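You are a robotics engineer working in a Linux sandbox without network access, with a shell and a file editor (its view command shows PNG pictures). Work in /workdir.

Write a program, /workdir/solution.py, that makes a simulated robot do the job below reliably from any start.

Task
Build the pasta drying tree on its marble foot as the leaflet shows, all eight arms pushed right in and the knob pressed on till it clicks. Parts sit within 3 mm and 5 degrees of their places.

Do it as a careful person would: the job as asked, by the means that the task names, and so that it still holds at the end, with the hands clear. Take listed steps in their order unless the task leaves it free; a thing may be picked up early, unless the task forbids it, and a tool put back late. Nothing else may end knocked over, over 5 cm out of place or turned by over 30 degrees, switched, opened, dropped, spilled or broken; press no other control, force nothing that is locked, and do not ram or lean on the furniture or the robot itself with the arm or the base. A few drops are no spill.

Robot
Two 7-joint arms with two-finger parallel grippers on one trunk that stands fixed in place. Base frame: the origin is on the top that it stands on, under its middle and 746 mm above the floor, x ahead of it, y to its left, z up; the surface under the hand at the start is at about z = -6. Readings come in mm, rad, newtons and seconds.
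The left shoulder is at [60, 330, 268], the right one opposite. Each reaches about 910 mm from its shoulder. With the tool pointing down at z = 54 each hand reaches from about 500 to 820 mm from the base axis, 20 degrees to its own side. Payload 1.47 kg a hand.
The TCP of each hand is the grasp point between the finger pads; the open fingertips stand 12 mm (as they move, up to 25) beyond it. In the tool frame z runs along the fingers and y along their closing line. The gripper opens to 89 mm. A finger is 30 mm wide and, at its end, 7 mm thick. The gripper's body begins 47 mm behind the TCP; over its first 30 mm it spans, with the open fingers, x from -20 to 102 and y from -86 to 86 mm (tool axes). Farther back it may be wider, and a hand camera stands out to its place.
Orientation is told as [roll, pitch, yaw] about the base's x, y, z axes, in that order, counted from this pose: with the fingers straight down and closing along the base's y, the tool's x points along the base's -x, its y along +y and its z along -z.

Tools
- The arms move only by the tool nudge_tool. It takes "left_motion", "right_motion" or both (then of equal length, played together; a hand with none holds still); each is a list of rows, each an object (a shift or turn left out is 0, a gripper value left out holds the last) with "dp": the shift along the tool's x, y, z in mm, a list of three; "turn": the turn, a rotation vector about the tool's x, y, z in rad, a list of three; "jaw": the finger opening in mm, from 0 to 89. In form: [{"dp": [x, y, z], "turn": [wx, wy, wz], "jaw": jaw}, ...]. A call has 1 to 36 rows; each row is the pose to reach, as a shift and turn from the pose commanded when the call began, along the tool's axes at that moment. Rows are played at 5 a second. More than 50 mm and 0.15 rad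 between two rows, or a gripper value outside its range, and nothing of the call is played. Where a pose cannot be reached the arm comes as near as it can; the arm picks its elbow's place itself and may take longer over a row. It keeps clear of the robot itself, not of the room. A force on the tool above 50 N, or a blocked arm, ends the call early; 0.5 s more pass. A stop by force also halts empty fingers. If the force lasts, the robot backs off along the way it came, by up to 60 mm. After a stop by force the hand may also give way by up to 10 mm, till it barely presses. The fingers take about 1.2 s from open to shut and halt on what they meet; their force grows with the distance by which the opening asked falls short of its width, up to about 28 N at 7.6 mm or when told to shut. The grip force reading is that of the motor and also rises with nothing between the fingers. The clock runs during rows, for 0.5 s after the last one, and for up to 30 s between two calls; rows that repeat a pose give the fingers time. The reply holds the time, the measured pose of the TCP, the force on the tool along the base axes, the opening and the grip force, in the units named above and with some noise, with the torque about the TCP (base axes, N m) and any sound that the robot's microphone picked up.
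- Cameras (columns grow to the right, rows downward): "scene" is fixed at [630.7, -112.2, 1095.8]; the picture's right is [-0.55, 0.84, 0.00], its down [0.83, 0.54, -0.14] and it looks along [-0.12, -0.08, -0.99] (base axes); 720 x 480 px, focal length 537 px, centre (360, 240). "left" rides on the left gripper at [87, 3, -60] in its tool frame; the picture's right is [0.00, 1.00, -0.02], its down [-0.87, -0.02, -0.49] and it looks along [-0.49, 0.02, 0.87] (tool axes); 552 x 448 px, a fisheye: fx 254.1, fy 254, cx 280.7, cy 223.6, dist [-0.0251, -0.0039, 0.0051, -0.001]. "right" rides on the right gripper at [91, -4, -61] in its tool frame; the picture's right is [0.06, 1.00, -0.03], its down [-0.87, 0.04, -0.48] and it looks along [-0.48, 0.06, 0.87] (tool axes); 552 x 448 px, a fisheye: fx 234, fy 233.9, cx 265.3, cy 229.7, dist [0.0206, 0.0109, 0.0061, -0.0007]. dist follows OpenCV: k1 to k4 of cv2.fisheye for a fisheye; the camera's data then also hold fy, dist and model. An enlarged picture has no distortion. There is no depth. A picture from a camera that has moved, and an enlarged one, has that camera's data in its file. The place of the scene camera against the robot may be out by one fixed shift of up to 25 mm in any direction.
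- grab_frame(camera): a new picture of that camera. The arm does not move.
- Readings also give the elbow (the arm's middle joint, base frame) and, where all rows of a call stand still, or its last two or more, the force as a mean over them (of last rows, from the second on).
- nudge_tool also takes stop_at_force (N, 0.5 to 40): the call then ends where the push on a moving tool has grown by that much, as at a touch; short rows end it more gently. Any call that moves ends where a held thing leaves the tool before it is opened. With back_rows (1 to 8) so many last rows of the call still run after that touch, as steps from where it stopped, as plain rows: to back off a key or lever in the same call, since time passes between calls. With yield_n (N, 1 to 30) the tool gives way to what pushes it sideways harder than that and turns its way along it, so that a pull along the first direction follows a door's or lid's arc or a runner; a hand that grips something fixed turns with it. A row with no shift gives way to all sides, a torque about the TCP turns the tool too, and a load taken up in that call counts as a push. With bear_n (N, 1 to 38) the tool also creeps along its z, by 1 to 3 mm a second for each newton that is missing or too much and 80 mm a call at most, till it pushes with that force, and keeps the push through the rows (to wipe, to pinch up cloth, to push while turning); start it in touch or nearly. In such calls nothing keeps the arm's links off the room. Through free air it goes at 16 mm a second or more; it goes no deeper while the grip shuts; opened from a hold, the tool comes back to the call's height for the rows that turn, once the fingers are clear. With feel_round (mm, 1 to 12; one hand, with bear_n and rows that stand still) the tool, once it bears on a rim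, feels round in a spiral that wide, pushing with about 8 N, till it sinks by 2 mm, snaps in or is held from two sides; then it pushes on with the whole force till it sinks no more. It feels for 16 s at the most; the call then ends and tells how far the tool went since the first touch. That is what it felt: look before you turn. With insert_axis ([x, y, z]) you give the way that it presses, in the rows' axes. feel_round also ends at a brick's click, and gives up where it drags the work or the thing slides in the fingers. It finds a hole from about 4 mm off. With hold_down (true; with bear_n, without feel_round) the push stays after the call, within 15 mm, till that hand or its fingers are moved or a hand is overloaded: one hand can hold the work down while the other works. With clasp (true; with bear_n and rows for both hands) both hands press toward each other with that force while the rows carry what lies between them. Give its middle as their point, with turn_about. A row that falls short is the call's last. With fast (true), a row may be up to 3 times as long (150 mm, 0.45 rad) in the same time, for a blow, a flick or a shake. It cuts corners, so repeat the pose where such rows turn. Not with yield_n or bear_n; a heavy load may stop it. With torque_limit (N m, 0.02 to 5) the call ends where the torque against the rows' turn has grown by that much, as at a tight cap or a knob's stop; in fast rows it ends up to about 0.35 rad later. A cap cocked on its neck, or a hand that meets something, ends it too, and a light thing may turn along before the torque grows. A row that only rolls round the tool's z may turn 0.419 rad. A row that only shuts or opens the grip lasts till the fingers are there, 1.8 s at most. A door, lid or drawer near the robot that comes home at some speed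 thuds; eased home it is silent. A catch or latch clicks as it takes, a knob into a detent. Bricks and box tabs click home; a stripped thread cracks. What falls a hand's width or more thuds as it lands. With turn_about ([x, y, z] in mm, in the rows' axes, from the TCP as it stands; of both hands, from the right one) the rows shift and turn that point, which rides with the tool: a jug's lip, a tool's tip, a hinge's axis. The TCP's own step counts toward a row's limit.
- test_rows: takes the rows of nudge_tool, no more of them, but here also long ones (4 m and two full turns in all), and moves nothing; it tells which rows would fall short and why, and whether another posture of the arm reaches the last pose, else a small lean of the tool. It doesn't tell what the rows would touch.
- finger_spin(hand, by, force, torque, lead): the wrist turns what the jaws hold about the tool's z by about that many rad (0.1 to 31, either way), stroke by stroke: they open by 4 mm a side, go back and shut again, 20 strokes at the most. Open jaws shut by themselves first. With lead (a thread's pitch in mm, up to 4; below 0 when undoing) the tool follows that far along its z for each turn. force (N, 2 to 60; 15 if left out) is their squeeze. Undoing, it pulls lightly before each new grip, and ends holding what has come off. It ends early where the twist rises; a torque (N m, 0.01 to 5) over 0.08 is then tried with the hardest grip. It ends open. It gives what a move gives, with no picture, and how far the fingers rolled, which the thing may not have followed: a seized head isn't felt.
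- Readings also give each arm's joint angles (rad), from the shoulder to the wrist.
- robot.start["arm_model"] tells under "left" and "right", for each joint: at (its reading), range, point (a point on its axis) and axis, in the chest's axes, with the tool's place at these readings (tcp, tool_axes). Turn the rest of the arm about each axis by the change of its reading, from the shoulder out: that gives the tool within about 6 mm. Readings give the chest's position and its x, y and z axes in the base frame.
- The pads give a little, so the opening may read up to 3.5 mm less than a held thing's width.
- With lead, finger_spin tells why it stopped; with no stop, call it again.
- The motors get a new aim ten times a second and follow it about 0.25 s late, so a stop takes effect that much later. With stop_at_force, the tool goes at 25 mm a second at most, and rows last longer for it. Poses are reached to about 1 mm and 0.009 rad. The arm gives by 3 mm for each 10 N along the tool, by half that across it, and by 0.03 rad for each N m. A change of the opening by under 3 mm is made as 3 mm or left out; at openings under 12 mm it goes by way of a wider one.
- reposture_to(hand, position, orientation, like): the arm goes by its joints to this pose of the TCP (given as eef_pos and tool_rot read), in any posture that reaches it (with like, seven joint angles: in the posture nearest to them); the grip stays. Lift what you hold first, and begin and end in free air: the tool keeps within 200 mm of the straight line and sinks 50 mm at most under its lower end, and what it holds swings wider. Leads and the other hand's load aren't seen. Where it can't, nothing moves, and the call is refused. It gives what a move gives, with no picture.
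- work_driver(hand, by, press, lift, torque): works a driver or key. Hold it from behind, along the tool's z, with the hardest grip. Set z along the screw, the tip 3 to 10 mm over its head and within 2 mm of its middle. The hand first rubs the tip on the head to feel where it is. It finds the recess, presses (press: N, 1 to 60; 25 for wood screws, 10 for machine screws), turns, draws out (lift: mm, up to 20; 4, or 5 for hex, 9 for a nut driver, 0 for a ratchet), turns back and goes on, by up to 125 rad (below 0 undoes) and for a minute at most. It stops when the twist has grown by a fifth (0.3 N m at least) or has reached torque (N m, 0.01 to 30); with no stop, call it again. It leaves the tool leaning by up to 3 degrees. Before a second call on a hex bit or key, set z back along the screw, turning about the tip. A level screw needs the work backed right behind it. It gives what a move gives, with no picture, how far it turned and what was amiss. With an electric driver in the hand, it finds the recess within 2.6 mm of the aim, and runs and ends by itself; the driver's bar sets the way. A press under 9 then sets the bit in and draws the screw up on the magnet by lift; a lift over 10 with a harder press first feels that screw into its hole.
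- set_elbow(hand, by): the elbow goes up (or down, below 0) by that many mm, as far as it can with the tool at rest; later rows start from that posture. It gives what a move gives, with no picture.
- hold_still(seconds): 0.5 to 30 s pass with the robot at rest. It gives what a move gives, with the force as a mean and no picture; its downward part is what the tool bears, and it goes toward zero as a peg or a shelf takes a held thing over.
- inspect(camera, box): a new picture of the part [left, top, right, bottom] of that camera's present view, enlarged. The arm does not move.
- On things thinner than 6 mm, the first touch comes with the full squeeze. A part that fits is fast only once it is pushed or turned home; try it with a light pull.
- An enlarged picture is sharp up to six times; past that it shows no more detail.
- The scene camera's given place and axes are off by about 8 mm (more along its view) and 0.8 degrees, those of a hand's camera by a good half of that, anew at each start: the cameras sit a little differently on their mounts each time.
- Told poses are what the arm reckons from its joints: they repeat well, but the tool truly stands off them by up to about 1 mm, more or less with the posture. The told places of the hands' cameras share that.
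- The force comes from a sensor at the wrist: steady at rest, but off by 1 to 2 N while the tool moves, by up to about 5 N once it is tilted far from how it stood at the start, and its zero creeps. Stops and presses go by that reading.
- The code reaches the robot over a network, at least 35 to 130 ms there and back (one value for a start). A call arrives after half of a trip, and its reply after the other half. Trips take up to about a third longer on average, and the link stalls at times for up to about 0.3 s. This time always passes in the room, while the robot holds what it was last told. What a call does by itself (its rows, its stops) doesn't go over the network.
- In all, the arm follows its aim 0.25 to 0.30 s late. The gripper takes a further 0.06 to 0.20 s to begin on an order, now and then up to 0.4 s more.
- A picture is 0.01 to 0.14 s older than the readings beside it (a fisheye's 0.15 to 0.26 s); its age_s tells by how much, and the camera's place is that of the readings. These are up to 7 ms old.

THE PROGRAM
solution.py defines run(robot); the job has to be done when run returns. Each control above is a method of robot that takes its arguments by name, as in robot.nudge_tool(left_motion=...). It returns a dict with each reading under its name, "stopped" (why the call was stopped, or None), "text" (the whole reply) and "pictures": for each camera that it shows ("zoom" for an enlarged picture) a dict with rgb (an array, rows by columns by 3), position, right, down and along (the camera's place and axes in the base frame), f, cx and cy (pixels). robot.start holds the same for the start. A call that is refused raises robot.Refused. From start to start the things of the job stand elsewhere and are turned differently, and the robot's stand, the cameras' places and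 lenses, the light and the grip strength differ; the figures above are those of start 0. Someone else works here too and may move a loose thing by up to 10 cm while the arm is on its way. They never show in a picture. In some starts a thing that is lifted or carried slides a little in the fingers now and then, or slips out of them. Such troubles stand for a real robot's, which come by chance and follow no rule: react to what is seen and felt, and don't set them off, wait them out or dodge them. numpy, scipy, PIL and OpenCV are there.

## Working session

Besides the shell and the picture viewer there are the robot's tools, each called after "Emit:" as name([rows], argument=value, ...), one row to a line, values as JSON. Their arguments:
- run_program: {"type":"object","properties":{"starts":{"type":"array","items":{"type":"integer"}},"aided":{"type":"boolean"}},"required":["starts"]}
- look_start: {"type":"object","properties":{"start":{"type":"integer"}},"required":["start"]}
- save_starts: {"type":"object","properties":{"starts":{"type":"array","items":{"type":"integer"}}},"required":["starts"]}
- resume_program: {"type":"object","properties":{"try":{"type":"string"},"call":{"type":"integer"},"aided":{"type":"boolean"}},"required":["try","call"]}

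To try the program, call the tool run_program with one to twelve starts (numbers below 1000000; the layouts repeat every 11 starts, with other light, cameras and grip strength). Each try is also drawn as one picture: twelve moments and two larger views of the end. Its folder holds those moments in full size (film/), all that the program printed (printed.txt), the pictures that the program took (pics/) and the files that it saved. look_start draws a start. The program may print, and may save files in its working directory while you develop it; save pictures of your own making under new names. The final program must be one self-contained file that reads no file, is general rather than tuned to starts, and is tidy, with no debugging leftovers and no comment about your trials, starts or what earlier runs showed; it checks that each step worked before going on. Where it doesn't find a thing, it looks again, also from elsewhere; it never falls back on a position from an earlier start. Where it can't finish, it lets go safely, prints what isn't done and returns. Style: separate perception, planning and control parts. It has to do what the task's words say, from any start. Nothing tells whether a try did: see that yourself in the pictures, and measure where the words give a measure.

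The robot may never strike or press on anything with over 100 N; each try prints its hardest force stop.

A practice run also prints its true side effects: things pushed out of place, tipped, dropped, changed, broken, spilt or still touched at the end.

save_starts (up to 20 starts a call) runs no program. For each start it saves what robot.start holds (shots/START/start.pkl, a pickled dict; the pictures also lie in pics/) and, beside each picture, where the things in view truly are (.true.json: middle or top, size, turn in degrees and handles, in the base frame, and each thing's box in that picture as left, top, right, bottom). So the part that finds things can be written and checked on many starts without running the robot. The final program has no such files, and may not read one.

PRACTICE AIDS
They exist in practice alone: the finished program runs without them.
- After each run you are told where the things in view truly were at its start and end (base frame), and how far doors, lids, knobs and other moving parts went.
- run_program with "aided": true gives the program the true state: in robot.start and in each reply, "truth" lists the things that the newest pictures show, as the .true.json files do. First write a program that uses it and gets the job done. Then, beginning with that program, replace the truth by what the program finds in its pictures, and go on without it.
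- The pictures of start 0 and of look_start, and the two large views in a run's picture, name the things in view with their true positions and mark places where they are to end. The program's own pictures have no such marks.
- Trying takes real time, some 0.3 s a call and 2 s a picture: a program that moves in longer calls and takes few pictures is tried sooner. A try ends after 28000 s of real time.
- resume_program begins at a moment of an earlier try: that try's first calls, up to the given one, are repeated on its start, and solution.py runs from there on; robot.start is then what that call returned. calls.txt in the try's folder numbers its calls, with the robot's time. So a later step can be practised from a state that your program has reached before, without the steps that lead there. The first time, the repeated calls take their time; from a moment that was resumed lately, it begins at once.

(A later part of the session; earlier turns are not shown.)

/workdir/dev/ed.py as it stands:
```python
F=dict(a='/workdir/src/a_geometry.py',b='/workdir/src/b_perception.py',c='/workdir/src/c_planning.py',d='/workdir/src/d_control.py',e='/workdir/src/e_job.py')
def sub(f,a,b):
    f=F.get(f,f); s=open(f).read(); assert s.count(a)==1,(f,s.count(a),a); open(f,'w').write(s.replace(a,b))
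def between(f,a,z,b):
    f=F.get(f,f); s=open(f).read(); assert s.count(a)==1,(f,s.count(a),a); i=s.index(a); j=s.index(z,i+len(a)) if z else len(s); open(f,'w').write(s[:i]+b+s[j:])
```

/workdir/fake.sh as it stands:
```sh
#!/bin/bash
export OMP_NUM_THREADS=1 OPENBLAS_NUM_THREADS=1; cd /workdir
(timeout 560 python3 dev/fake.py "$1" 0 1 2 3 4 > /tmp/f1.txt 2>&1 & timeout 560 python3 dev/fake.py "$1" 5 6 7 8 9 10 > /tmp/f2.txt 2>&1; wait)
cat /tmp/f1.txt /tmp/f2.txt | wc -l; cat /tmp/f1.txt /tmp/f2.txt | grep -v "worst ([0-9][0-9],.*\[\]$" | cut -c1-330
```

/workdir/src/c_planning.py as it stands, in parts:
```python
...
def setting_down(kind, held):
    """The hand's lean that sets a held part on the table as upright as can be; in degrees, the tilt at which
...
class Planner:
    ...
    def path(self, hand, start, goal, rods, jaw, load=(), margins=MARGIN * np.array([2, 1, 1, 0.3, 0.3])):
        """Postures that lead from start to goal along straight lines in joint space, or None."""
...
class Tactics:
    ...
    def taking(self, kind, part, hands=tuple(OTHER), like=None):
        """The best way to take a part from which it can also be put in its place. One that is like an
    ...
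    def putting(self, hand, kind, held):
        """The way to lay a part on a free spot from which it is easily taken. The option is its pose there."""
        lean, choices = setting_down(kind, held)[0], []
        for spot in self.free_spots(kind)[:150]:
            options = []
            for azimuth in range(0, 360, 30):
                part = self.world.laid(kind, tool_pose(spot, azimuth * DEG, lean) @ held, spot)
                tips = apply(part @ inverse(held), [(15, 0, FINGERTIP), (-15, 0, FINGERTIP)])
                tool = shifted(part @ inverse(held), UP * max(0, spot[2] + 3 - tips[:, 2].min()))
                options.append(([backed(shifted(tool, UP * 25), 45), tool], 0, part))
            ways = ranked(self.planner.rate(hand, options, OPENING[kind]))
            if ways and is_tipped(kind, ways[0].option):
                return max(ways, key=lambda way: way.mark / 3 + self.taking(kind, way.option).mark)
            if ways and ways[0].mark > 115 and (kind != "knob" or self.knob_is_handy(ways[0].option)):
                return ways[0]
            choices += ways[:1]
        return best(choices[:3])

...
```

```bash
cd /workdir && sed -n 1,43p src/c_planning.py && sed -n 195,366p src/c_planning.py && cat dev/fake_tip.py
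```

```text
# ======================================================================================
# Planning
# ======================================================================================

# Balls that cover the right arm as it points straight up: link, x and y from its base axis, z, radius.
# The left arm is its mirror image.
ARM_BALLS = np.array([
    (0, 0, 0, 30, 80), (0, 0, 0, 100, 72), (1, 0, 0, 160, 61), (1, 0, -14, 215, 61),
    (1, 0, -26, 268, 65), (2, 0, 70, 268, 62), (2, 0, 80, 335, 44), (2, 0, 50, 385, 46),
    (2, 0, 10, 425, 48), (2, 0, 0, 470, 48), (3, 15, 0, 515, 48), (3, 52, 0, 561, 50),
    (4, 52, -72, 561, 48), (4, 20, -68, 610, 42), (4, -10, -38, 660, 44), (4, -25, -5, 705, 44),
    (5, -25, 0, 750, 44), (5, -25, 30, 795, 42), (5, -25, 68, 845, 32), (5, -25, 58, 903, 44),
    (6, -25, 0, 903, 48), (6, -65, 0, 908, 42), (6, -101, 0, 908, 44), (6, -101, 0, 950, 42),
    (7, -101, 0, 995, 42)], float)
COLUMN_BALLS, UPPER_ARM_BALLS, WRIST_BALL = 5, 10, 19
# The robot's camera mast, as rods: one end, the other end, radius.
MAST = np.array([(-4, 0, 112, -46, 0, 256, 12), (-46, 0, 256, -89, 0, 447, 16), (-89, 0, 447, -90, 0, 700, 24),
                 (-80, 0, 740, -80, 0, 800, 70), (0, 0, 0, 0, 0, 55, 44), (-100, 12, 106, 63, 12, 106, 5),
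                 (-100, -12, 106, 63, -12, 106, 5)], float)
CLUTTER = 28.0              # height of the things that lie about on the table
HEADROOM = 290.0            # above this, things that stand beside the work are out of the way
MARGIN, AMPLE = 10.0, 40.0  # least clearance, and one beyond which more is of no use
EASY = 118.0                # a mark that is good enough where both hands work side by side
ALIKE = 0.35                # postures that differ by less need no planned way between them
SWINGS = (0.0, 0.6, -0.6, 1.2, -1.2)
# For each joint: the middle and half the width of its comfortable range, and the cost of a radian beyond.
COMFORT = np.array([(0, 0.4, 0, 0, 0, 0, 0), (1.4, 1.2, 0, 0, 0, 0, 0), (12, 15, 6, 0, 0, 0, 1)])
OTHER = {"left": "right", "right": "left"}
OPENING = {"post": 55.0, "head": 50.0, "dowel": 18.0, "knob": 50.0}     # of the jaws, to take a part
LEAST_BITE = 2.2            # of the fingertips beyond a dowel's axis
TURN_LAG = 5 * DEG          # by which the tree lags behind the hand that turns it
LOW_LEANS = (-50 * DEG, 22 * DEG)       # how far a hand can lean with its fingertips at the table
PEEPING = 56.0              # opening of the jaws, to see a part between them
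# Grips on a dowel: how far out from its middle, lean (below 0: the camera is on the side of its tip)
# and roll in degrees, cost.
DOWEL_GRIPS = [(18, 20, 0, 0), (30, 20, 0, 4), (18, 27, 0, 5), (6, 27, 0, 8), (45, 5, 0, 5)]
UNUSUAL_DOWEL_GRIPS = [(along, lean, roll, cost + 0.9 * abs(roll)) for roll in (0, 10, -10, 18, -18, 26, -26)
                       for along, lean, cost in ((14, 20, 3), (30, 13, 7), (31, 7, 9), (55, 0, 10), (68, 10, 8),
                                                 (30, -35, 20), (68, -16, 16))]
UNUSUAL_SPINS = {"head": (25, -25, 45, -45), "knob": (25, -25, 55, -55, 90)}     # of a grip on a part that has tipped




def load_balls(kind, held, scale):
    """Balls in the tool's frame that cover a part with the pose `held` in that frame."""
    shape = {"post": [(z, 20) for z in range(-75, 76, 25)], "dowel": [(z, 10) for z in range(-72, 73, 16)],
             "head": [(15, 22), (40, 42)], "knob": [(14, 19)]}[kind]
    return [(*apply(held, UP * z * scale), radius * scale) for z, radius in shape]


def bite(held):
    """How far the fingertips reach beyond the axis of a dowel with this pose in the tool's frame."""
    slope = held[2, 2] / held[0, 2]
    return FINGERTIP - held[2, 3] + held[0, 3] * slope + 8 * abs(slope)


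def setting_down(kind, held):
    """The hand's lean that sets a held part on the table as upright as can be; in degrees, the tilt at which
    the part then comes to rest, and how far it rocks to get there."""
    upright = np.arctan2(-held[0, 2], -held[2, 2])
    for still in STILL[kind]:
        wanted = upright - np.copysign(still * DEG, upright)
        lean = wanted if kind in LONG else np.clip(wanted, *LOW_LEANS)
        rocking = abs(lean - wanted) / DEG
        if rocking < (23 if kind == "knob" else 12):
            break
    return lean, still, rocking


@dataclass
class Choice:
    """A way to do something: the hand, its tool poses in turn, the posture for each, and a mark."""
    mark: float
    hand: str = None
    poses: np.ndarray = None
    postures: np.ndarray = None
    option: object = None


def best(choices):
    return max(choices, key=lambda choice: choice.mark, default=Choice(-np.inf))


def handiest(choices, postures):
    """The best choice, given that it is a bother to move an arm far from its present posture."""
    return max(choices, key=lambda choice: choice.mark - 8 * apart(choice.postures[0], postures[choice.hand]))


def ranked(choices):
    return sorted((choice for choice in choices if choice.mark > 0), key=lambda choice: -choice.mark)


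class Planner:
    """Chooses postures and paths that keep clear of the robot, the tree and the room."""

    def __init__(self, world, arms):
        self.world, self.arms = world, arms
        self.random = np.random.default_rng(0)
        self.rest = {}
        self.way_back = {hand: np.zeros((0, 7)) for hand in arms}
        self.balked = []            # hands and postures that they have failed to reach
        for hand, arm in arms.items():
            self.rest[hand] = arm.solve(tool_pose(arm.base + [370, 0.08 * arm.base[1], 370], 0)[None], 0.0)[0][0]

    def obstacles(self, without=None):
        world, s = self.world, self.world.scale
        rods = list(MAST)
        if without != "head":
            rods += [(*world.on_axis(head, 30), *world.on_axis(head, 42), 42 * s) for head in world.loose["head"]]
        if world.post_stands and without != "tree":
            rods.append((*origin(world.foot), *world.on_axis(world.foot, 150), 19 * s))
        if world.head is not None and without != "tree":
            rods.append((*world.on_axis(world.head, 36), *world.on_axis(world.head, 42), 42 * s))
            for hole in world.filled:
                dowel = world.seat(hole)
                rods.append((*world.on_axis(dowel, -60), *world.on_axis(dowel, 78), 8 * s))
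        return np.array(rods)

    def arm_rods(self, hand, posture, jaw=40.0, load=()):
        centres, radii = self.arms[hand].balls(posture[None], jaw, load)
        return np.column_stack([centres[0], centres[0], radii])

    def parked(self, hand):
        """An arm at rest, with the berth that the robot gives it."""
        return self.arm_rods(hand, self.rest[hand]) + 18 * np.eye(7)[6]

    def room_gaps(self, centres, radii):
        """Only the space over and just around the parts counts as free. It widens with height."""
        bases = [(x, 0.92 * arm.base[1]) for arm in self.arms.values() for x in (0, 110)]
        parked = [(x, 0.92 * arm.base[1]) for arm in self.arms.values() for x in (-80, 430)]
        height = centres[..., 2] - self.world.table
        low = np.minimum(80 + 0.45 * height, 185) - beyond_hull(bases + self.world.outline, centres)
        high = np.minimum(185 - beyond_hull(bases + parked + self.world.outline, centres), height - HEADROOM + MARGIN)
        return (np.maximum(low, high) - radii).min(1)

    def gaps(self, hand, Q, rods, jaw, load=(), fingers=True):
        """For each posture, an arm's clearance from itself, the rods, the table and the room."""
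        centres, radii = self.arms[hand].balls(Q, jaw, load, fingers)
        own = np.linalg.norm(centres[:, WRIST_BALL:, None] - centres[:, None, :UPPER_ARM_BALLS], axis=-1)
        own = (own - radii[WRIST_BALL:, None] - radii[:UPPER_ARM_BALLS]).min((1, 2))
        centres, radii = centres[:, COLUMN_BALLS:], radii[COLUMN_BALLS:]
        table = (centres[..., 2] - radii).min(1) - self.world.table - CLUTTER
        return np.column_stack([own, rod_gaps(centres, radii, rods), MARGIN + 15 * table,
                                MARGIN + 2 * (self.room_gaps(centres, radii) - MARGIN)])

    def rate(self, hand, options, jaw, rods=None, without=None, swings=SWINGS, fingers=False):
        """Marks for options, each (tool poses in turn, cost, tag). A mark below 0 rules one out."""
        arm = self.arms[hand]
        if not options:
            return []
        if rods is None:
            rods = self.parked(OTHER[hand])
        rods = np.vstack([self.obstacles(without), rods])
        poses = np.repeat(np.array([option[0] for option in options]), len(swings), 0)
        swing = np.tile(swings, len(options))
        postures = np.zeros(poses.shape[:2] + (7,))
        room = np.full(len(poses), AMPLE)
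        alive = np.arange(len(poses))
        for k, opening in enumerate(np.broadcast_to(jaw, poses.shape[1])):
            Q, reached = (arm.follow(poses[alive, k], postures[alive, k - 1]) if k
                          else arm.solve(poses[:, 0], swing))
            postures[alive, k] = Q
            gap = np.minimum(self.gaps(hand, Q, rods, opening, fingers=fingers).min(1), 130 * arm.freedom(Q))
            room[alive] = np.where(reached, np.minimum(room[alive], gap), -np.inf)
            alive = alive[room[alive] >= MARGIN]
            if not len(alive):
                break
        cost = np.repeat([option[1] for option in options], len(swings))
        cost = cost + np.maximum(0, np.abs(postures[:, 0] - COMFORT[0]) - COMFORT[1]) @ COMFORT[2]
        cost += sum(20 * (apart(postures[:, 0], posture) < 0.2) for side, posture in self.balked if side == hand)
        marks = np.where(room >= MARGIN, 100 + room - cost, -np.inf)
        picks = marks.reshape(len(options), -1).argmax(1) + len(swings) * np.arange(len(options))
        return [Choice(marks[n], hand, poses[n], postures[n], option[2]) for n, option in zip(picks, options)]

    def vias(self, hand, start, goal, spread):
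        """Random postures by which a way from start to goal may lead, those of the least detour first."""
        arm, random = self.arms[hand], self.random
        seeds = start + np.clip(random.uniform(-0.4, 1.4, (200, 1)), 0, 1) * (goal - start)
        seeds[::2, 6] = random.uniform(*sorted([start[6], goal[6]]), 100)
        tools = arm.tool(seeds)
        tools[:, :2, 3] += random.normal(0, spread, (200, 2)) * random.uniform(0, 1, (200, 1))
        tools[:, 2, 3] += (400 - tools[:, 2, 3]) * random.uniform(0, 1, 200)
        raised = seeds + random.normal(0, spread / 400, (200, 7))
        raised[:, 1:6] += (self.rest[hand] - seeds)[:, 1:6] * random.uniform(0, 1.1, (200, 1))
        vias = np.vstack([arm.follow(tools, seeds, rounds=5)[0], raised, self.rest[hand]])
        vias = vias[arm.freedom(vias) > 0.05]
        return vias[np.argsort(apart(vias, start) + apart(vias, goal))]

    def path(self, hand, start, goal, rods, jaw, load=(), margins=MARGIN * np.array([2, 1, 1, 0.3, 0.3])):
        """Postures that lead from start to goal along straight lines in joint space, or None."""
        gaps = partial(self.gaps, hand, rods=np.vstack([self.obstacles(), rods]), jaw=jaw, load=load)
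        ends = np.array([start, goal])
        at_ends = gaps(ends)

        def free(Q, margin):
            near_ends = at_ends - 3 + 20 * apart(Q[:, None], ends)[..., None]
            return np.all(gaps(Q) >= np.minimum(margin, near_ends.min(1)), 1)

        for margin, spread in zip(margins, (60, 100, 200, 150, 300)):
            vias = self.vias(hand, start, goal, spread)
            if margin <= MARGIN:
                vias = np.vstack([self.way_back[hand], vias])
            route = find_route(start, goal, vias, partial(free, margin=margin))
            if route:
                self.way_back[hand] = np.array([start, *route])[::-1]
                return route
        return None

    def is_open(self, choice, jaw, rods):
        """Whether a roomy way leads from an arm's rest to where a choice begins."""
        return bool(self.path(choice.hand, self.rest[choice.hand], choice.postures[0], rods, jaw, margins=[2 * MARGIN] * 2))


exec(open('/workdir/dev/fake.py').read().split("if __name__=='__main__':\n  for")[0])
kind=sys.argv[1]
for L in map(int,sys.argv[2:]):
    out=[]
    for n,tilt in enumerate(STILL[kind][1:]):
        job=make(L,0); w=job.world; R=np.random.default_rng([L,n]); job.get_ready(); w.foot=w.stand=job.tactics.site(); w.post_stands=True
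        if kind=='knob':
            w.head=w.foot@pose(UP*140*w.scale); w.filled=set(range(8)); w.loose['head']=[]; w.loose['dowel']=[]
        r=R.uniform(130,260); spot=origin(w.foot)+r*heading(R.uniform(0,7)); spot[2]=w.table
        part=w.laid(kind,pose(turn=UP*R.uniform(0,7))@pose(turn=Y*tilt*DEG)@pose(turn=UP*R.uniform(0,7)),spot)
        w.loose[kind]=[part]; w.outline+=[c[:2] for c in job.sight.bounds(kind,part,-5)]; seq=[tilt]
        def lose(k,near):
            p=w.loose[k][-1]; t=tilt_of(p)/DEG; s=min(STILL[k],key=lambda s:abs(s-t)); seq.append(int(t))
            w.loose[k]=[w.laid(k,pose(turn=UP*bearing(axis(p)))@pose(turn=Y*s*DEG),np.r_[w.middle(k,p)[:2],w.table])]
        job.lose=lose; t0=time.time()
        try: job.fetch(kind); res='ok'
        except Setback as e: res=str(e)
        out.append('r%d %s %s %ds'%(r,seq,res,time.time()-t0))
    print(kind,L,' | '.join(out),flush=True)
```

```bash
cd /workdir && cat src/a_geometry.py && cat src/d_control.py
```

```text
"""Builds the pasta drying tree: post, head, four arms along the post's faces, four between, knob.

Lengths are in mm, angles in rad, forces in N. Poses are 4 x 4 matrices in the base frame.
"""
import itertools
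from contextlib import contextmanager, suppress
from dataclasses import dataclass, replace
from functools import cached_property, partial

import cv2
import numpy as np
from scipy.ndimage import map_coordinates
from scipy.optimize import least_squares
from scipy.spatial import ConvexHull, KDTree
from scipy.spatial.transform import Rotation

# ======================================================================================
# The kit, at its nominal size. A part's z runs along its axis.
# ======================================================================================

DEG = np.pi / 180
FOOT_RADIUS, FOOT_HEIGHT, FOOT_HOLE = 84.7, 26.0, 18.4      # origin: middle of the top face
POST_LENGTH, POST_WIDTH = 180.0, 25.8                       # origin: middle
TENON_LENGTH, TENON_WIDTH = 20.0, 17.5
DISC_RADIUS, DISC_TOP = 40.8, 53.0                          # head; origin: middle of its underside
COLLAR_RADIUS, COLLAR_TOP = 18.5, 20.5
NECK_RADIUS, NECK_TOP = 15.0, 66.2
PEG_RADIUS, PEG_TOP = 4.9, 77.6
HOLE_HEIGHT, HOLE_DEPTH, HOLE_RADIUS, HOLE_RISE = 39.1, 23.3, 5.7, 5 * DEG
DOWEL_LENGTH, DOWEL_RADIUS = 160.0, 5.4                     # origin: middle; z away from the head
DOWEL_ROOT, DOWEL_PLAY = -68.4, 2 * DEG                     # where it pivots in its hole, and how far
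KNOB_RADIUS, KNOB_HEIGHT = 13.9, 28.6                       # origin: middle of its underside
REST_HEIGHT, RAIL_SPAN = 17.0, 110.0                        # of a dowel's axis on a rest; between its rails
LONG, ROUND = ("post", "dowel"), ("head", "knob")
# The radii and heights at which each part can touch a table, and the tilts in degrees at which it lies still there.
HULL = {"post": [(POST_WIDTH / 2, -70), (POST_WIDTH / 2, 70)], "dowel": [(DOWEL_RADIUS, -78), (DOWEL_RADIUS, 78)],
        "head": [(COLLAR_RADIUS, 0), (DISC_RADIUS, 27.4), (DISC_RADIUS, 50.1), (3.7, PEG_TOP)],
        "knob": [(11.2, 0), (KNOB_RADIUS, 3.5), (KNOB_RADIUS, 18.6), (12.8, 21.1), (6.1, KNOB_HEIGHT)]}
STILL = {"post": [90], "dowel": [90], "head": [0, 51, 90, 144], "knob": [0, 90, 132, 180]}

FINGERTIP = 24.5                                            # beyond the TCP, with the fingers nearly shut

# ======================================================================================
# Geometry
# ======================================================================================

X, Y, UP = np.eye(3)


def unit(v):
    return v / np.linalg.norm(v, axis=-1, keepdims=True)


def heading(angle):
    return np.array([np.cos(angle), np.sin(angle), 0.0])


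def bearing(v):
    return np.arctan2(v[..., 1], v[..., 0])


def wrap(angle, period=2 * np.pi):
    return (angle + period / 2) % period - period / 2


def pose(place=(0, 0, 0), turn=(0, 0, 0)):
    """The pose with this origin, turned by this rotation vector."""
    out = np.eye(4)
    out[:3, :3] = cv2.Rodrigues(np.array(turn, float))[0]
    out[:3, 3] = place
    return out


def pose_along(place, axis):
    """The pose with this origin and z axis, and its y level."""
    return pose(place, UP * bearing(axis)) @ pose(turn=Y * np.arccos(unit(axis)[2]))


def inverse(T):
    return np.linalg.inv(T)


def origin(T):
    return T[..., :3, 3]


def axis(T, k=2):
    return T[..., :3, k]


def tilt_of(T):
    return np.arccos(np.clip(T[2, 2], -1, 1))


def turn_of(T):
    return Rotation.from_matrix(T[:3, :3]).as_rotvec()


def apply(T, points):
    return np.asarray(points, float) @ T[:3, :3].T + T[:3, 3]


def shifted(T, by):
    return pose(by) @ T


def turned(T, about, angle):
    """T, turned round the upright line through a point."""
    return pose(about, UP * angle) @ pose(-about) @ T


def tool_pose(place, azimuth, lean=0.0, roll=0.0):
    """Fingers down, the camera toward azimuth; lean tips the wrist to the camera's side."""
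    return (pose(place, UP * azimuth) @ pose(turn=X * (np.pi + roll))
            @ pose(turn=-Y * lean))


def backed(T, distance):
    """A tool pose drawn back along its fingers."""
    return T @ pose([0, 0, -distance])


def same_place(part, other):
    """Whether two sightings of long parts are of one."""
    ends = apply(inverse(other) @ part, [-50 * UP, 50 * UP])
    return np.abs(ends[:, 1]).max() < 10 and np.linalg.norm(ends.mean(0)) < 100


def is_tipped(kind, part):
    return kind in ROUND and tilt_of(part) > 25 * DEG


class World:
    """What is known of the table and the parts."""

    def __init__(self):
        self.table = -6.0
        self.scale = 1.0
        self.foot = None
        self.loose = {"post": [], "head": [], "dowel": [], "knob": []}
        self.outline = []           # points of the table on which things have been seen to lie
        self.missed = []            # places where parts have gone missing
        self.upset = False          # whether something has fallen among them
        self.seen_dowels = []       # where dowels have lain, and so the rests stand
        self.stuck = []             # dowels that have lifted their rest
        self.futile = []            # tool poses that have been tried in vain
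        self.stand = None           # the pose in which the foot is to carry the tree
        self.post_stands = False
        self.head = None            # once it is on the post; its x lies along a face of the post
        self.filled = set()

    @contextmanager
    def supposing(self, **changes):
        kept = {name: getattr(self, name) for name in changes}
        vars(self).update(changes)
        try:
            yield
        finally:
            vars(self).update(kept)

    def seat(self, hole, head=None):
        """The pose of a dowel that is home in this hole of the head."""
        head = self.head if head is None else head
        mouth = pose(np.array([DISC_RADIUS, 0, HOLE_HEIGHT]) * self.scale, Y * (np.pi / 2 - HOLE_RISE))
        out = (DOWEL_LENGTH / 2 - HOLE_DEPTH) * self.scale
        return head @ pose(turn=UP * hole * np.pi / 4) @ mouth @ pose(UP * out)

    def on_axis(self, part, height):
        """The point on a part's axis at this nominal height."""
        return apply(part, UP * height * self.scale)

    def middle(self, kind, part):
        return self.on_axis(part, (HULL[kind][0][1] + HULL[kind][-1][1]) / 2)

    def lowest(self, kind, part):
        tilt = tilt_of(part)
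        return part[2, 3] + self.scale * np.dot(HULL[kind], [-np.sin(tilt), np.cos(tilt)]).min()

    def laid(self, kind, part, spot):
        """A part, turned as it is, with its middle over a spot and its lowest point as high as that."""
        return shifted(part, spot - np.r_[self.middle(kind, part)[:2], self.lowest(kind, part)])


class Setback(Exception):
    """A step did not work; it may be tried again."""


# ======================================================================================
# Control
# ======================================================================================

FINGERS_DOWN = np.diag([-1.0, 1.0, -1.0])
HOP = np.array([0.8, 0.8, 0.8, 0.8, 1.2, 1.2, 2.2])     # most that each joint moves in one call


class Rig:
    """The robot's controls. Keeps the last readings and the pose that each hand was last told."""

    def __init__(self, robot):
        self.robot, self.reading = robot, robot.start
        self.offset = {hand: np.zeros(3) for hand in OTHER}     # from where a hand reads to where it is
        self.aim = {hand: self.pose(hand) for hand in OTHER}

    def call(self, control, **arguments):
        try:
            reply = getattr(self.robot, control)(**arguments)
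        except self.robot.Refused as refusal:
            raise Setback(f"{control} was refused: {refusal}") from refusal
        if "left_eef_pos" in reply:
            self.reading = reply
        return reply

    def pose(self, hand):
        out = pose(self.reading[f"{hand}_eef_pos"] + self.offset[hand])
        out[:3, :3] = Rotation.from_euler("xyz", self.reading[f"{hand}_tool_rot"]).as_matrix() @ FINGERS_DOWN
        return out

    def posture(self, hand):
        return np.array(self.reading[f"{hand}_joint angles"], float)

    def postures(self):
        return {hand: self.posture(hand) for hand in OTHER}

    def opening(self, hand):
        return self.reading[f"{hand}_opening"]

    def force(self, hand):
        return np.array(self.reading.get(f"{hand}_mean force", self.reading[f"{hand}_wrist_force"]), float)

    def moment(self, hand):
        return np.array(self.reading[f"{hand}_moment"], float)

    def heard(self, *sounds):
        return any(sound in self.reading["text"].partition("heard")[2] for sound in sounds)

    def row(self, hand, goal):
        change = inverse(self.aim[hand]) @ goal
        return {"dp": origin(change).tolist(), "turn": turn_of(change).tolist()}

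    def move(self, hand, *goals, step=25.0, jaw=None, guard=None, free=True):
        """Takes a hand through the goals in straight lines, by step mm a row, and lets it settle.
        With guard it stops at that force. Tells whether it got there."""
        rows, last = [], self.aim[hand]
        for goal in goals:
            change = inverse(last) @ goal
            shift, turn = origin(change), turn_of(change)
            count = int(max(np.linalg.norm(shift) / step, np.linalg.norm(turn) / min(0.13, step / 60))) + 1
            count = min(count, 34 // len(goals))
            rows += [self.row(hand, last @ pose(shift * k / count, turn * k / count)) for k in range(1, count + 1)]
            last = goal
        rows += [rows[-1]] * 2
        if jaw is not None:
            rows = [dict(row, jaw=float(jaw)) for row in rows]
        guarded = {"stop_at_force": guard} if guard else {}
        stopped = self.call("nudge_tool", **{f"{hand}_motion": rows}, **guarded)["stopped"]
        self.aim[hand] = last
        short = np.linalg.norm(origin(self.pose(hand)) - origin(last))
        if stopped or (free and short > 1.2):
            self.aim[hand] = self.pose(hand)
        return not stopped and not (free and short > 4)

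    def reach(self, hand, *goals, **manner):
        """A move that has to get there."""
        if not self.move(hand, *goals, **manner):
            raise Setback(f"the {hand} hand was held up ({self.reading['stopped']})")

    def move_both(self, shifts, count=3):
        rows = {f"{hand}_motion": [self.row(hand, shifted(self.aim[hand], shift * min(1, k / count)))
                                   for k in range(1, count + 3)] for hand, shift in shifts.items()}
        stopped = self.call("nudge_tool", **rows)["stopped"]
        for hand, shift in shifts.items():
            self.aim[hand] = self.pose(hand) if stopped else shifted(self.aim[hand], shift)
        return not stopped

    def twist(self, hand, about, angle, torque):
        """Turns a hand slowly round the upright line through a point till it meets this torque."""
        rows = [self.row(hand, turned(self.aim[hand], about, angle * k / 36)) for k in range(1, 37)]
        self.call("nudge_tool", **{f"{hand}_motion": rows}, torque_limit=torque)
        self.aim[hand] = self.pose(hand)

    def grip(self, hand, jaw):
        self.call("nudge_tool", **{f"{hand}_motion": [{"jaw": float(jaw)}] * 3})
        return self.opening(hand)

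    def travel(self, hand, arm, postures, share=1.0):
        """Takes an arm through the postures along straight lines in joint space. Where the robot won't
        go by its joints, the hops get shorter and are at last made by the tool."""
        for goal in postures:
            start = self.posture(hand)
            hops = int(np.abs((goal - start) / (share * HOP)).max()) + 1
            for posture in np.linspace(start, goal, hops + 1)[1:]:
                tool = arm.tool(posture[None])[0]
                angles = Rotation.from_matrix(tool[:3, :3] @ FINGERS_DOWN).as_euler("xyz")
                try:
                    stopped = self.call("reposture_to", hand=hand, position=origin(tool).tolist(),
                                        orientation=angles.tolist(), like=posture.tolist())["stopped"]
                except Setback:
                    if share == 1:
                        self.travel(hand, arm, [posture], 0.25)
                    else:
                        self.reach(hand, shifted(tool, self.offset[hand]))
                    continue
                self.aim[hand] = self.pose(hand) if stopped else shifted(tool, self.offset[hand])
                if stopped:
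                    raise Setback(f"the {hand} arm was stopped ({stopped})")

    def picture(self, hand, box=None):
        if box is None:
            return self.call("grab_frame", camera=hand)["pictures"][hand]
        return self.call("inspect", camera=hand, box=box)["pictures"]["zoom"]
```

```bash
cd /workdir && export OMP_NUM_THREADS=1 OPENBLAS_NUM_THREADS=1 && python3 - <<'E'
import sys; sys.path.insert(0,'dev')
from ed import *
sub('c','''        lean, choices = setting_down(kind, held)[0], []
''','''        (lean, tilt, _), choices = setting_down(kind, held), []
''')
sub('c','''                return max(ways, key=lambda way: way.mark / 3 + self.taking(kind, way.option).mark)
            if ways and ways[0].mark > 115 and''','''                way, sequel = max(((way, self.taking(kind, way.option)) for way in ways),
                                  key=lambda pair: pair[0].mark / 3 + pair[1].mark)
                if sequel.mark > 0 and setting_down(kind, sequel.option)[1] < tilt:
                    return way
            elif ways and ways[0].mark > 115 and''')
E
(timeout 550 python3 dev/fake_tip.py knob 3 4 0 > /tmp/k1.txt 2>&1 & timeout 550 python3 dev/fake_tip.py knob 8 10 1 > /tmp/k2.txt 2>&1; wait); cat /tmp/k1.txt /tmp/k2.txt | cut -c1-400
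```

```text
knob 3 r141 [90] no hand can take the knob 0s | r162 [132] no hand can take the knob 0s | r133 [180, 108, 90, 18] ok 17s
knob 4 r252 [90] no hand can take the knob 0s | r257 [132, 90, 17] ok 7s | r209 [180, 108, 90, 18] ok 18s
knob 0 r212 [90, 18] ok 0s | r245 [132] no hand can take the knob 0s | r140 [180, 108, 18] ok 61s
knob 8 r172 [90] no hand can take the knob 0s | r151 [132] no hand can take the knob 0s | r184 [180, 108, 89, 18] ok 19s
knob 10 r254 [90, 18] ok 2s | r149 [132] no hand can take the knob 0s | r165 [180, 108, 90, 18] ok 27s
knob 1 r196 [90, 18] ok 1s | r173 [132, 90, 18] ok 1s | r188 [180, 108, 18] ok 12s
```

```bash
cd /workdir && time ./fake.sh "[0]"; cat dev/inject.py
```

```text
11
L 1 seed 0 s0.96 hops 125 legs 4 worst (20, 'press_dowel') turns [-60, 165, 15, -30, -105, -90] t 90 ['put [ 600. -329.]x1', 'arm 1:pin l 131/131 d66 12 32x1']
L 3 seed 0 s1.04 hops 136 legs 5 worst (11, 'locate') turns [15, 15, 30, 45, 90] t 35 ['put [340. 263.]x1']
L 8 seed 0 s1.00 hops 139 legs 4 worst (8, 'park') turns [15, -60, 30, -75, 60] t 45 ['put [410. 223.]x1']
L 9 seed 0 s1.05 hops 119 legs 5 worst (20, 'press_dowel') turns [-30, -90, 30, 105] t 20 ['put [ 522. -236.]x1', 'arm 1:pin l 125/135 d78 12 -31x1']
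L 10 seed 0 s0.96 hops 119 legs 4 worst (18, 'feed') turns [-45, -45, -180] t 30 ['arm 1:pin l 121/140 d52 -21 -31x1']

# ---------------- injected drops
_call2=Rig.call
I=type('I',(),dict(rng=None,left=None,load=None,at=0))
def _inj(self,control,**a):
    r=_call2(self,control,**a); job=D.job
    if I.rng is None:
        seed=int(self.robot.start['pictures']['left']['rgb'].sum()); I.rng=np.random.default_rng(seed)
        I.left=dict(PLANS[seed%len(PLANS)]); print('## plan',I.left)
    if job is None or job.load is None or r.get('pictures'): return r
    L=job.load
    if L is not I.load:
        I.load=L; I.at=I.rng.integers(2,{'dowel':15}.get(L.kind,6)) if I.left.get(L.kind,0)>0 and not L.tipped and (L.kind!='dowel' or I.rng.random()<.5) else -1
    I.at-=1
    if I.at==0:
        I.left[L.kind]-=1; h=L.hand; d=self.aim[h][:3,:3].T@heading(I.rng.uniform(0,7))*7; o=self.opening(h)
        _call2(self,'nudge_tool',**{h+'_motion':[dict(dp=(d*k).tolist(),jaw=o+5) for k in (0,1,2,3,2,1,0)]})
        _call2(self,'nudge_tool',**{h+'_motion':[dict(jaw=0.)]*8}); self.aim[h]=self.pose(h)
        raise Setback('DROP %s at %s'%(L.kind,np.round(origin(self.pose(h)@L.held)).astype(int).tolist()))
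    return r
_inj.__code__=_inj.__code__.replace(co_name='move'); Rig.call=_inj
real	3m33.767s
user	6m3.304s
sys	0m3.419s
```

```bash
cd /workdir && cat src/b_perception.py | head -250
```

```text
# ======================================================================================
# Perception: the parts' known shapes are fitted to the edges in the hand cameras' pictures
# ======================================================================================

SQUARE = np.array([(1, 1), (-1, 1), (-1, -1), (1, -1)], float)
EASED_SQUARE = np.array([(1, .9), (.9, 1), (-.9, 1), (-1, .9), (-1, -.9), (-.9, -1), (.9, -1), (1, -.9)])
# How far a part may be from where it is expected: mm along, and degrees round, the x, y and z axes.
LYING, RESTING, ANYWHERE = (8, 8, 0.8, 0.3, 0.3, 5), (6, 6, 5, 3, 3, 4), (9, 9, 12, 2, 2, 9)
STANDING = (4, 4, 1, 1.5, 1.5, 5)
CHECKED, HELD, SLID = (2, 0.9, 1, 0.25, 0.6, 0.4), (3, 0.8, 3, 1, 3, 1), (8, 1, 8, 2, 12, 2)
MOUNT_ERRORS = np.array([[4.0], [0.4 * DEG], [0.6]])        # usual: a camera's shift and turn, a hand's offset
FAIR = {"foot": 0.45, "post": 0.5, "head": 0.36, "dowel": 0.55, "knob": 0.5}    # share of edges that has to match
HAIR = 0.2                  # by which an outline may seem wider or narrower than it is


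class Solid:
    """A convex body: a cross-section (round, unless given) scaled by a profile of radii and heights.
    Besides its outline, the rims with the listed numbers show as edges."""

    def __init__(self, profile, frame=np.eye(4), section=None, rims=()):
        radii, heights = np.array([(0, profile[0][1]), *profile, (0, profile[-1][1])], float).T
        if section is None:
            sides = 4 * int(2.4 * np.sqrt(radii.max()))
            section = [heading(2 * np.pi * k / sides)[:2] * (1 + 3.3 / sides ** 2) for k in range(sides)]
        self.rings = apply(frame, radii[:, None, None] * np.pad(section, [(0, 0), (0, 1)]) + heights[:, None, None] * UP)
        around = np.roll(self.rings, -1, 1) - self.rings
        self.normals = unit(np.cross(around[:-1] + around[1:], np.diff(self.rings, axis=0)))
        self.offsets = (self.normals * self.rings[:-1]).sum(-1)
        self.rims = np.isin(np.arange(len(profile)), rims)[:, None]

    def edges(self, eye):
        """Segments that show as edges from the eye, directed so that the body is on their left."""
        front = self.normals @ eye > self.offsets
        before = np.roll(front, 1, 1)
        level = np.stack([self.rings, np.roll(self.rings, -1, 1)], 2)[1:-1]
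        rising = np.stack([self.rings[:-1], self.rings[1:]], 2)
        return np.vstack([level[front[1:] & (~front[:-1] | self.rims)], level[front[:-1] & ~front[1:], ::-1],
                          rising[before & ~front], rising[front & ~before, ::-1]])

    def hides(self, eye, points):
        normals = self.normals.reshape(-1, 3)
        slope = unit(eye - points) @ normals.T + 1e-12
        crossing = (self.offsets.ravel() - 0.3 - points @ normals.T) / slope
        return np.where(slope < 0, crossing, 0).max(1) < np.where(slope > 0, crossing, np.inf).min(1)


class Shape:
    """A part as convex bodies, the rims of holes in them, and bodies that only screen it."""

    def __init__(self, kind, world):
        size = np.diag([world.scale] * 3 + [1])
        self.kind, self.screens, holes = kind, [], []
        dowel = [(4, -DOWEL_LENGTH / 2), (DOWEL_RADIUS, 2 - DOWEL_LENGTH / 2),
                 (DOWEL_RADIUS, DOWEL_LENGTH / 2 - 2), (4, DOWEL_LENGTH / 2)]
        if kind == "foot":
            self.solids = [Solid([(FOOT_RADIUS, 1.5 - FOOT_HEIGHT), (FOOT_RADIUS, -3), (FOOT_RADIUS - 4, 0)], size)]
            holes = [apply(size, np.pad(SQUARE * FOOT_HOLE / 2, [(0, 0), (0, 1)]))]
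        elif kind == "post":
            end, shoulder, side = POST_LENGTH / 2, POST_LENGTH / 2 - TENON_LENGTH, POST_WIDTH / 2
            self.solids = [Solid([(side - 1, -shoulder), (side, 1 - shoulder), (side, shoulder - 1),
                                  (side - 1, shoulder)], size, EASED_SQUARE),
                           Solid([(TENON_WIDTH / 2, -end), (TENON_WIDTH / 2, end)], size, SQUARE, rims=[0, 1])]
        elif kind == "head":
            self.solids = [Solid([(COLLAR_RADIUS, 0), (COLLAR_RADIUS, 24)], size),
                           Solid([(COLLAR_RADIUS, COLLAR_TOP), *HULL["head"][1:3], (30.6, 52.5)], size, rims=[2]),
                           Solid([(NECK_RADIUS, 50), (NECK_RADIUS, NECK_TOP)], size, rims=[1]),
                           Solid([(PEG_RADIUS, 60), (PEG_RADIUS, PEG_TOP - 1.4), (3.7, PEG_TOP)], size, rims=[2])]
            across, up = HOLE_RADIUS * np.array([heading(k * np.pi / 10)[:2] for k in range(20)]).T
            rim = np.column_stack([np.sqrt(DISC_RADIUS ** 2 - across ** 2), across, HOLE_HEIGHT + up])
            holes = [apply(pose(turn=UP * hole * np.pi / 4) @ size, rim) for hole in {*range(8)} - world.filled]
            for hole in world.filled:
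                seat = world.seat(hole, np.eye(4)) @ size
                self.solids.append(Solid([(DOWEL_RADIUS, -70), (DOWEL_RADIUS, -35)], seat))
                self.screens.append(Solid(dowel, seat))
        elif kind == "dowel":
            self.solids = [Solid(dowel, size)]
        else:
            self.solids = [Solid(HULL["knob"], size, rims=[1])]
        self.holes = [np.stack([rim, np.roll(rim, 1, 0)], 1) for rim in holes]

    def strokes(self, part, view, count):
        """Short pieces, in the part's frame, of the edges that it would show in this pose."""
        eye = apply(inverse(part), origin(view.camera))
        segments = np.vstack([solid.edges(eye) for solid in self.solids] + self.holes)
        lengths = np.linalg.norm(np.diff(unit(segments - eye), axis=1)[:, 0], axis=1) + 0.5 / np.linalg.norm(eye)
        places = np.interp((np.arange(1500) + 0.5) / 1500 * lengths.sum(), np.r_[0, np.cumsum(lengths)],
                           np.arange(len(segments) + 1))
        starts, ends = segments[places.astype(int)].transpose(1, 0, 2)
        points = starts + (places % 1)[:, None] * (ends - starts)
        strokes = np.stack([points, points + 0.3 * unit(ends - starts)], 1)
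        strokes = strokes[view.shows(apply(part, points))]
        strokes = strokes[::max(1, len(strokes) // (2 * count))]
        for solid in self.solids + self.screens:
            strokes = strokes[~solid.hides(eye, strokes[:, 0])]
        return strokes[np.linspace(0, len(strokes) - 1, min(count, len(strokes))).astype(int)]


def may_be(kind, rgb):
    """Whether colours could be those of a part, in light or shade."""
    red, green, blue = np.log(rgb + 6.0).T
    fits = {"foot": np.abs(red - blue) < 0.6, "knob": green - red > -0.2, "head": red - blue > -0.3}
    return (rgb.max(1) < 28) | fits.get(kind, red - blue > 0.2)


def sample(image, pixels):
    """An image's values at pixels given as (column, row)."""
    planes = [map_coordinates(plane, np.moveaxis(pixels, -1, 0)[::-1], order=1, mode="nearest")
              for plane in np.moveaxis(np.atleast_3d(image), 2, 0)]
    return np.stack(planes, -1) if image.ndim == 3 else planes[0]


class Edges:
    """The sharp edges in a picture, each with a direction across it and the colour behind it."""

    def __init__(self, rgb):
        image = cv2.GaussianBlur(rgb.astype(np.float32), (0, 0), 1.0)
        light = image.mean(2)
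        vivid = 2.5 * image - 1.5 * light[..., None]
        slope = cv2.Sobel(vivid, -1, 1, 0) + 1j * cv2.Sobel(vivid, -1, 0, 1)
        slope = np.sqrt((slope ** 2).mean(2)) / 8
        strength = np.abs(slope)
        contrast = strength / np.sqrt(light + 10)
        faintness = max(0.05, 2.5 * np.median(contrast)) / (contrast + 1e-6)
        rows, columns = np.nonzero(faintness < 1)
        pixels, peak = np.column_stack([columns, rows]).astype(float), strength[rows, columns]
        across = np.column_stack([slope.real[rows, columns], slope.imag[rows, columns]]) / peak[:, None]
        wide_a, near_a, near_b, wide_b = (sample(strength, pixels + k * across) for k in (-3.5, -1, 1, 3.5))
        crest = (peak > near_a) & (peak >= near_b) & (peak > 0.8 * (wide_a + wide_b))
        shift = (near_a - near_b)[crest] / (near_a + near_b - 2 * peak)[crest] / 2
        self.pixels = np.tile(pixels[crest] + shift[:, None] * across[crest], (2, 1))
        self.across = np.vstack([across[crest], -across[crest]])
        self.doubt = np.tile(0.95 * faintness[rows, columns][crest], 2)
        self.colours = sample(image, self.pixels - 3 * self.across)
        self.trees = {}

    def nearest(self, kind, strokes, slack):
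        """For strokes in the picture: how well an edge of such a part matches each, from 1 down to
        0 at slack pixels or half a radian off, and that edge's pixel."""
        if (kind, slack) not in self.trees:
            keys = np.column_stack([self.pixels / slack, 2 * self.across, self.doubt])
            self.trees[kind, slack] = KDTree(np.vstack([keys[may_be(kind, self.colours)], np.full(5, -1e3)]))
        tree, starts = self.trees[kind, slack], strokes[..., 0, :]
        gaps, found = tree.query(np.concatenate([starts / slack, 2 * outward(strokes), 0 * starts[..., :1]], -1),
                                 distance_upper_bound=1)
        return 1 - np.minimum(gaps, 1) ** 2, tree.data[found % tree.n, :2] * slack


def outward(strokes):
    return unit(strokes[..., 1, :] - strokes[..., 0, :])[..., ::-1] * [-1, 1]


class View:
    """A picture, its lens, the pose of its camera, and the poses and openings of the hands."""

    def __init__(self, picture, camera, hands=()):
        self.picture, self.camera, self.hands = picture, camera, hands
        self.focal = np.array([picture["f"], picture.get("fy", picture["f"])], float)
        self.centre = np.array([picture["cx"], picture["cy"]], float)
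        self.size = np.array(picture["rgb"].shape[1::-1])
        self.screens = []
        for tool, jaw in hands:
            self.screens += [Solid([(1, -60), (1, FINGERTIP + 1 - ((jaw - 15) / 21) ** 2)],
                                   tool @ pose(Y * side * (jaw / 2 + 7)), SQUARE * [16.5, 8]) for side in (-1, 1)]
            self.screens.append(Solid([(1, -140), (1, -45)], tool, SQUARE * [20, 53 + 0.37 * jaw]))

    @cached_property
    def edges(self):
        return Edges(self.picture["rgb"])

    def within(self, frame):
        """The same view, told in another frame."""
        back = inverse(frame)
        return View(self.picture, back @ self.camera, [(back @ tool, jaw) for tool, jaw in self.hands])

    def project(self, points, camera=None):
        seen = apply(inverse(self.camera if camera is None else camera), points)
        if self.picture.get("model") != "fisheye":
            return seen[..., :2] / np.maximum(seen[..., 2:], 1e-3) * self.focal + self.centre
        off = np.linalg.norm(seen[..., :2], axis=-1, keepdims=True) + 1e-9
        angle = np.arctan2(off, seen[..., 2:])
        bent = angle * np.polyval([*self.picture["dist"][::-1], 1], np.minimum(angle, 1.4) ** 2)
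        return seen[..., :2] * bent / off * self.focal + self.centre

    def shows(self, points):
        pixels = self.project(points)
        shown = np.all((pixels > 4) & (pixels < self.size - 5), -1)
        for screen in self.screens:
            shown &= ~screen.hides(origin(self.camera), points)
        return shown

    def pixels_per_mm(self, point):
        steps = self.project(point + self.camera[:3, :2].T) - self.project(point)
        return np.sqrt(abs(np.linalg.det(steps)))


def nudged(part, changes):
    """A pose after changes, each a shift and a turn about its origin."""
    out = np.broadcast_to(part, changes.shape[:-1] + (4, 4)).copy()
    out[..., :3, :3] = Rotation.from_rotvec(changes[..., 3:]).as_matrix() @ part[:3, :3]
    out[..., :3, 3] += changes[..., :3]
    return out


def likeness(shape, views, parts, slack, count):
    """How well a shape matches the edges in some views, in each of some poses that are much like the first."""
    marks = [np.zeros((len(parts), 1))]
    for view in views:
        strokes = shape.strokes(parts[0], view, count)
        placed = strokes.reshape(-1, 3) @ parts[:, :3, :3].transpose(0, 2, 1) + origin(parts)[:, None]
        drawn = view.project(placed).reshape(len(parts), -1, 2, 2)
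        marks.append(view.edges.nearest(shape.kind, drawn, max(2.0, slack * view.pixels_per_mm(origin(parts[0]))))[0])
    return np.hstack(marks).mean(1)


class Fit:
    """The pose, near a guess, in which a shape best matches the edges in some views."""

    def __init__(self, shape, guess, views, spread):
        self.shape, self.guess, self.views = shape, guess, views
        self.spread = np.array(spread) * np.repeat([1, DEG], 3)
        self.marks = partial(likeness, shape, views)
        self.zooms = [view.pixels_per_mm(origin(guess)) for view in views]
        part = max((self.polish(start) for start in self.search()), key=self.match)
        slide = max(self.slides(), key=lambda slide: self.marks((part @ slide)[None], 1.0, 250)[0])
        self.guess = guess @ slide
        self.part = max([self.polish(part @ slide), part], key=self.match)
        self.mark = self.match(self.part)

    def change(self, part):
        return np.r_[origin(part) - origin(self.guess), turn_of(part @ inverse(self.guess))]

    def match(self, part):
        return self.marks(part[None], 0.5, 250)[0]

    def search(self):
        """A few likely poses, from a cloud of them that draws together where the edges match."""
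        random = np.random.default_rng(0)
        changes = np.vstack([np.zeros(6), random.normal(size=(1500, 6)) * self.spread])
        for slack in (5.0, 3.0, 1.8):
            marks = self.marks(nudged(self.guess, changes), slack, 48) - 0.002 * ((changes / self.spread) ** 2).sum(1)
            stride = np.minimum(slack / 2.5 / np.repeat([1, 50], 3), self.spread / 2)
            leaders = []
            for _ in range(12):
                leaders.append(changes[marks.argmax()])
                marks[np.abs((changes - leaders[-1]) / np.repeat([slack, slack / 50], 3)).max(1) < 0.8] = -np.inf
            changes = np.vstack([leaders, np.repeat(leaders, 60, 0) + random.normal(size=(720, 6)) * stride])
        return nudged(self.guess, changes[:3])

    def slides(self):
```

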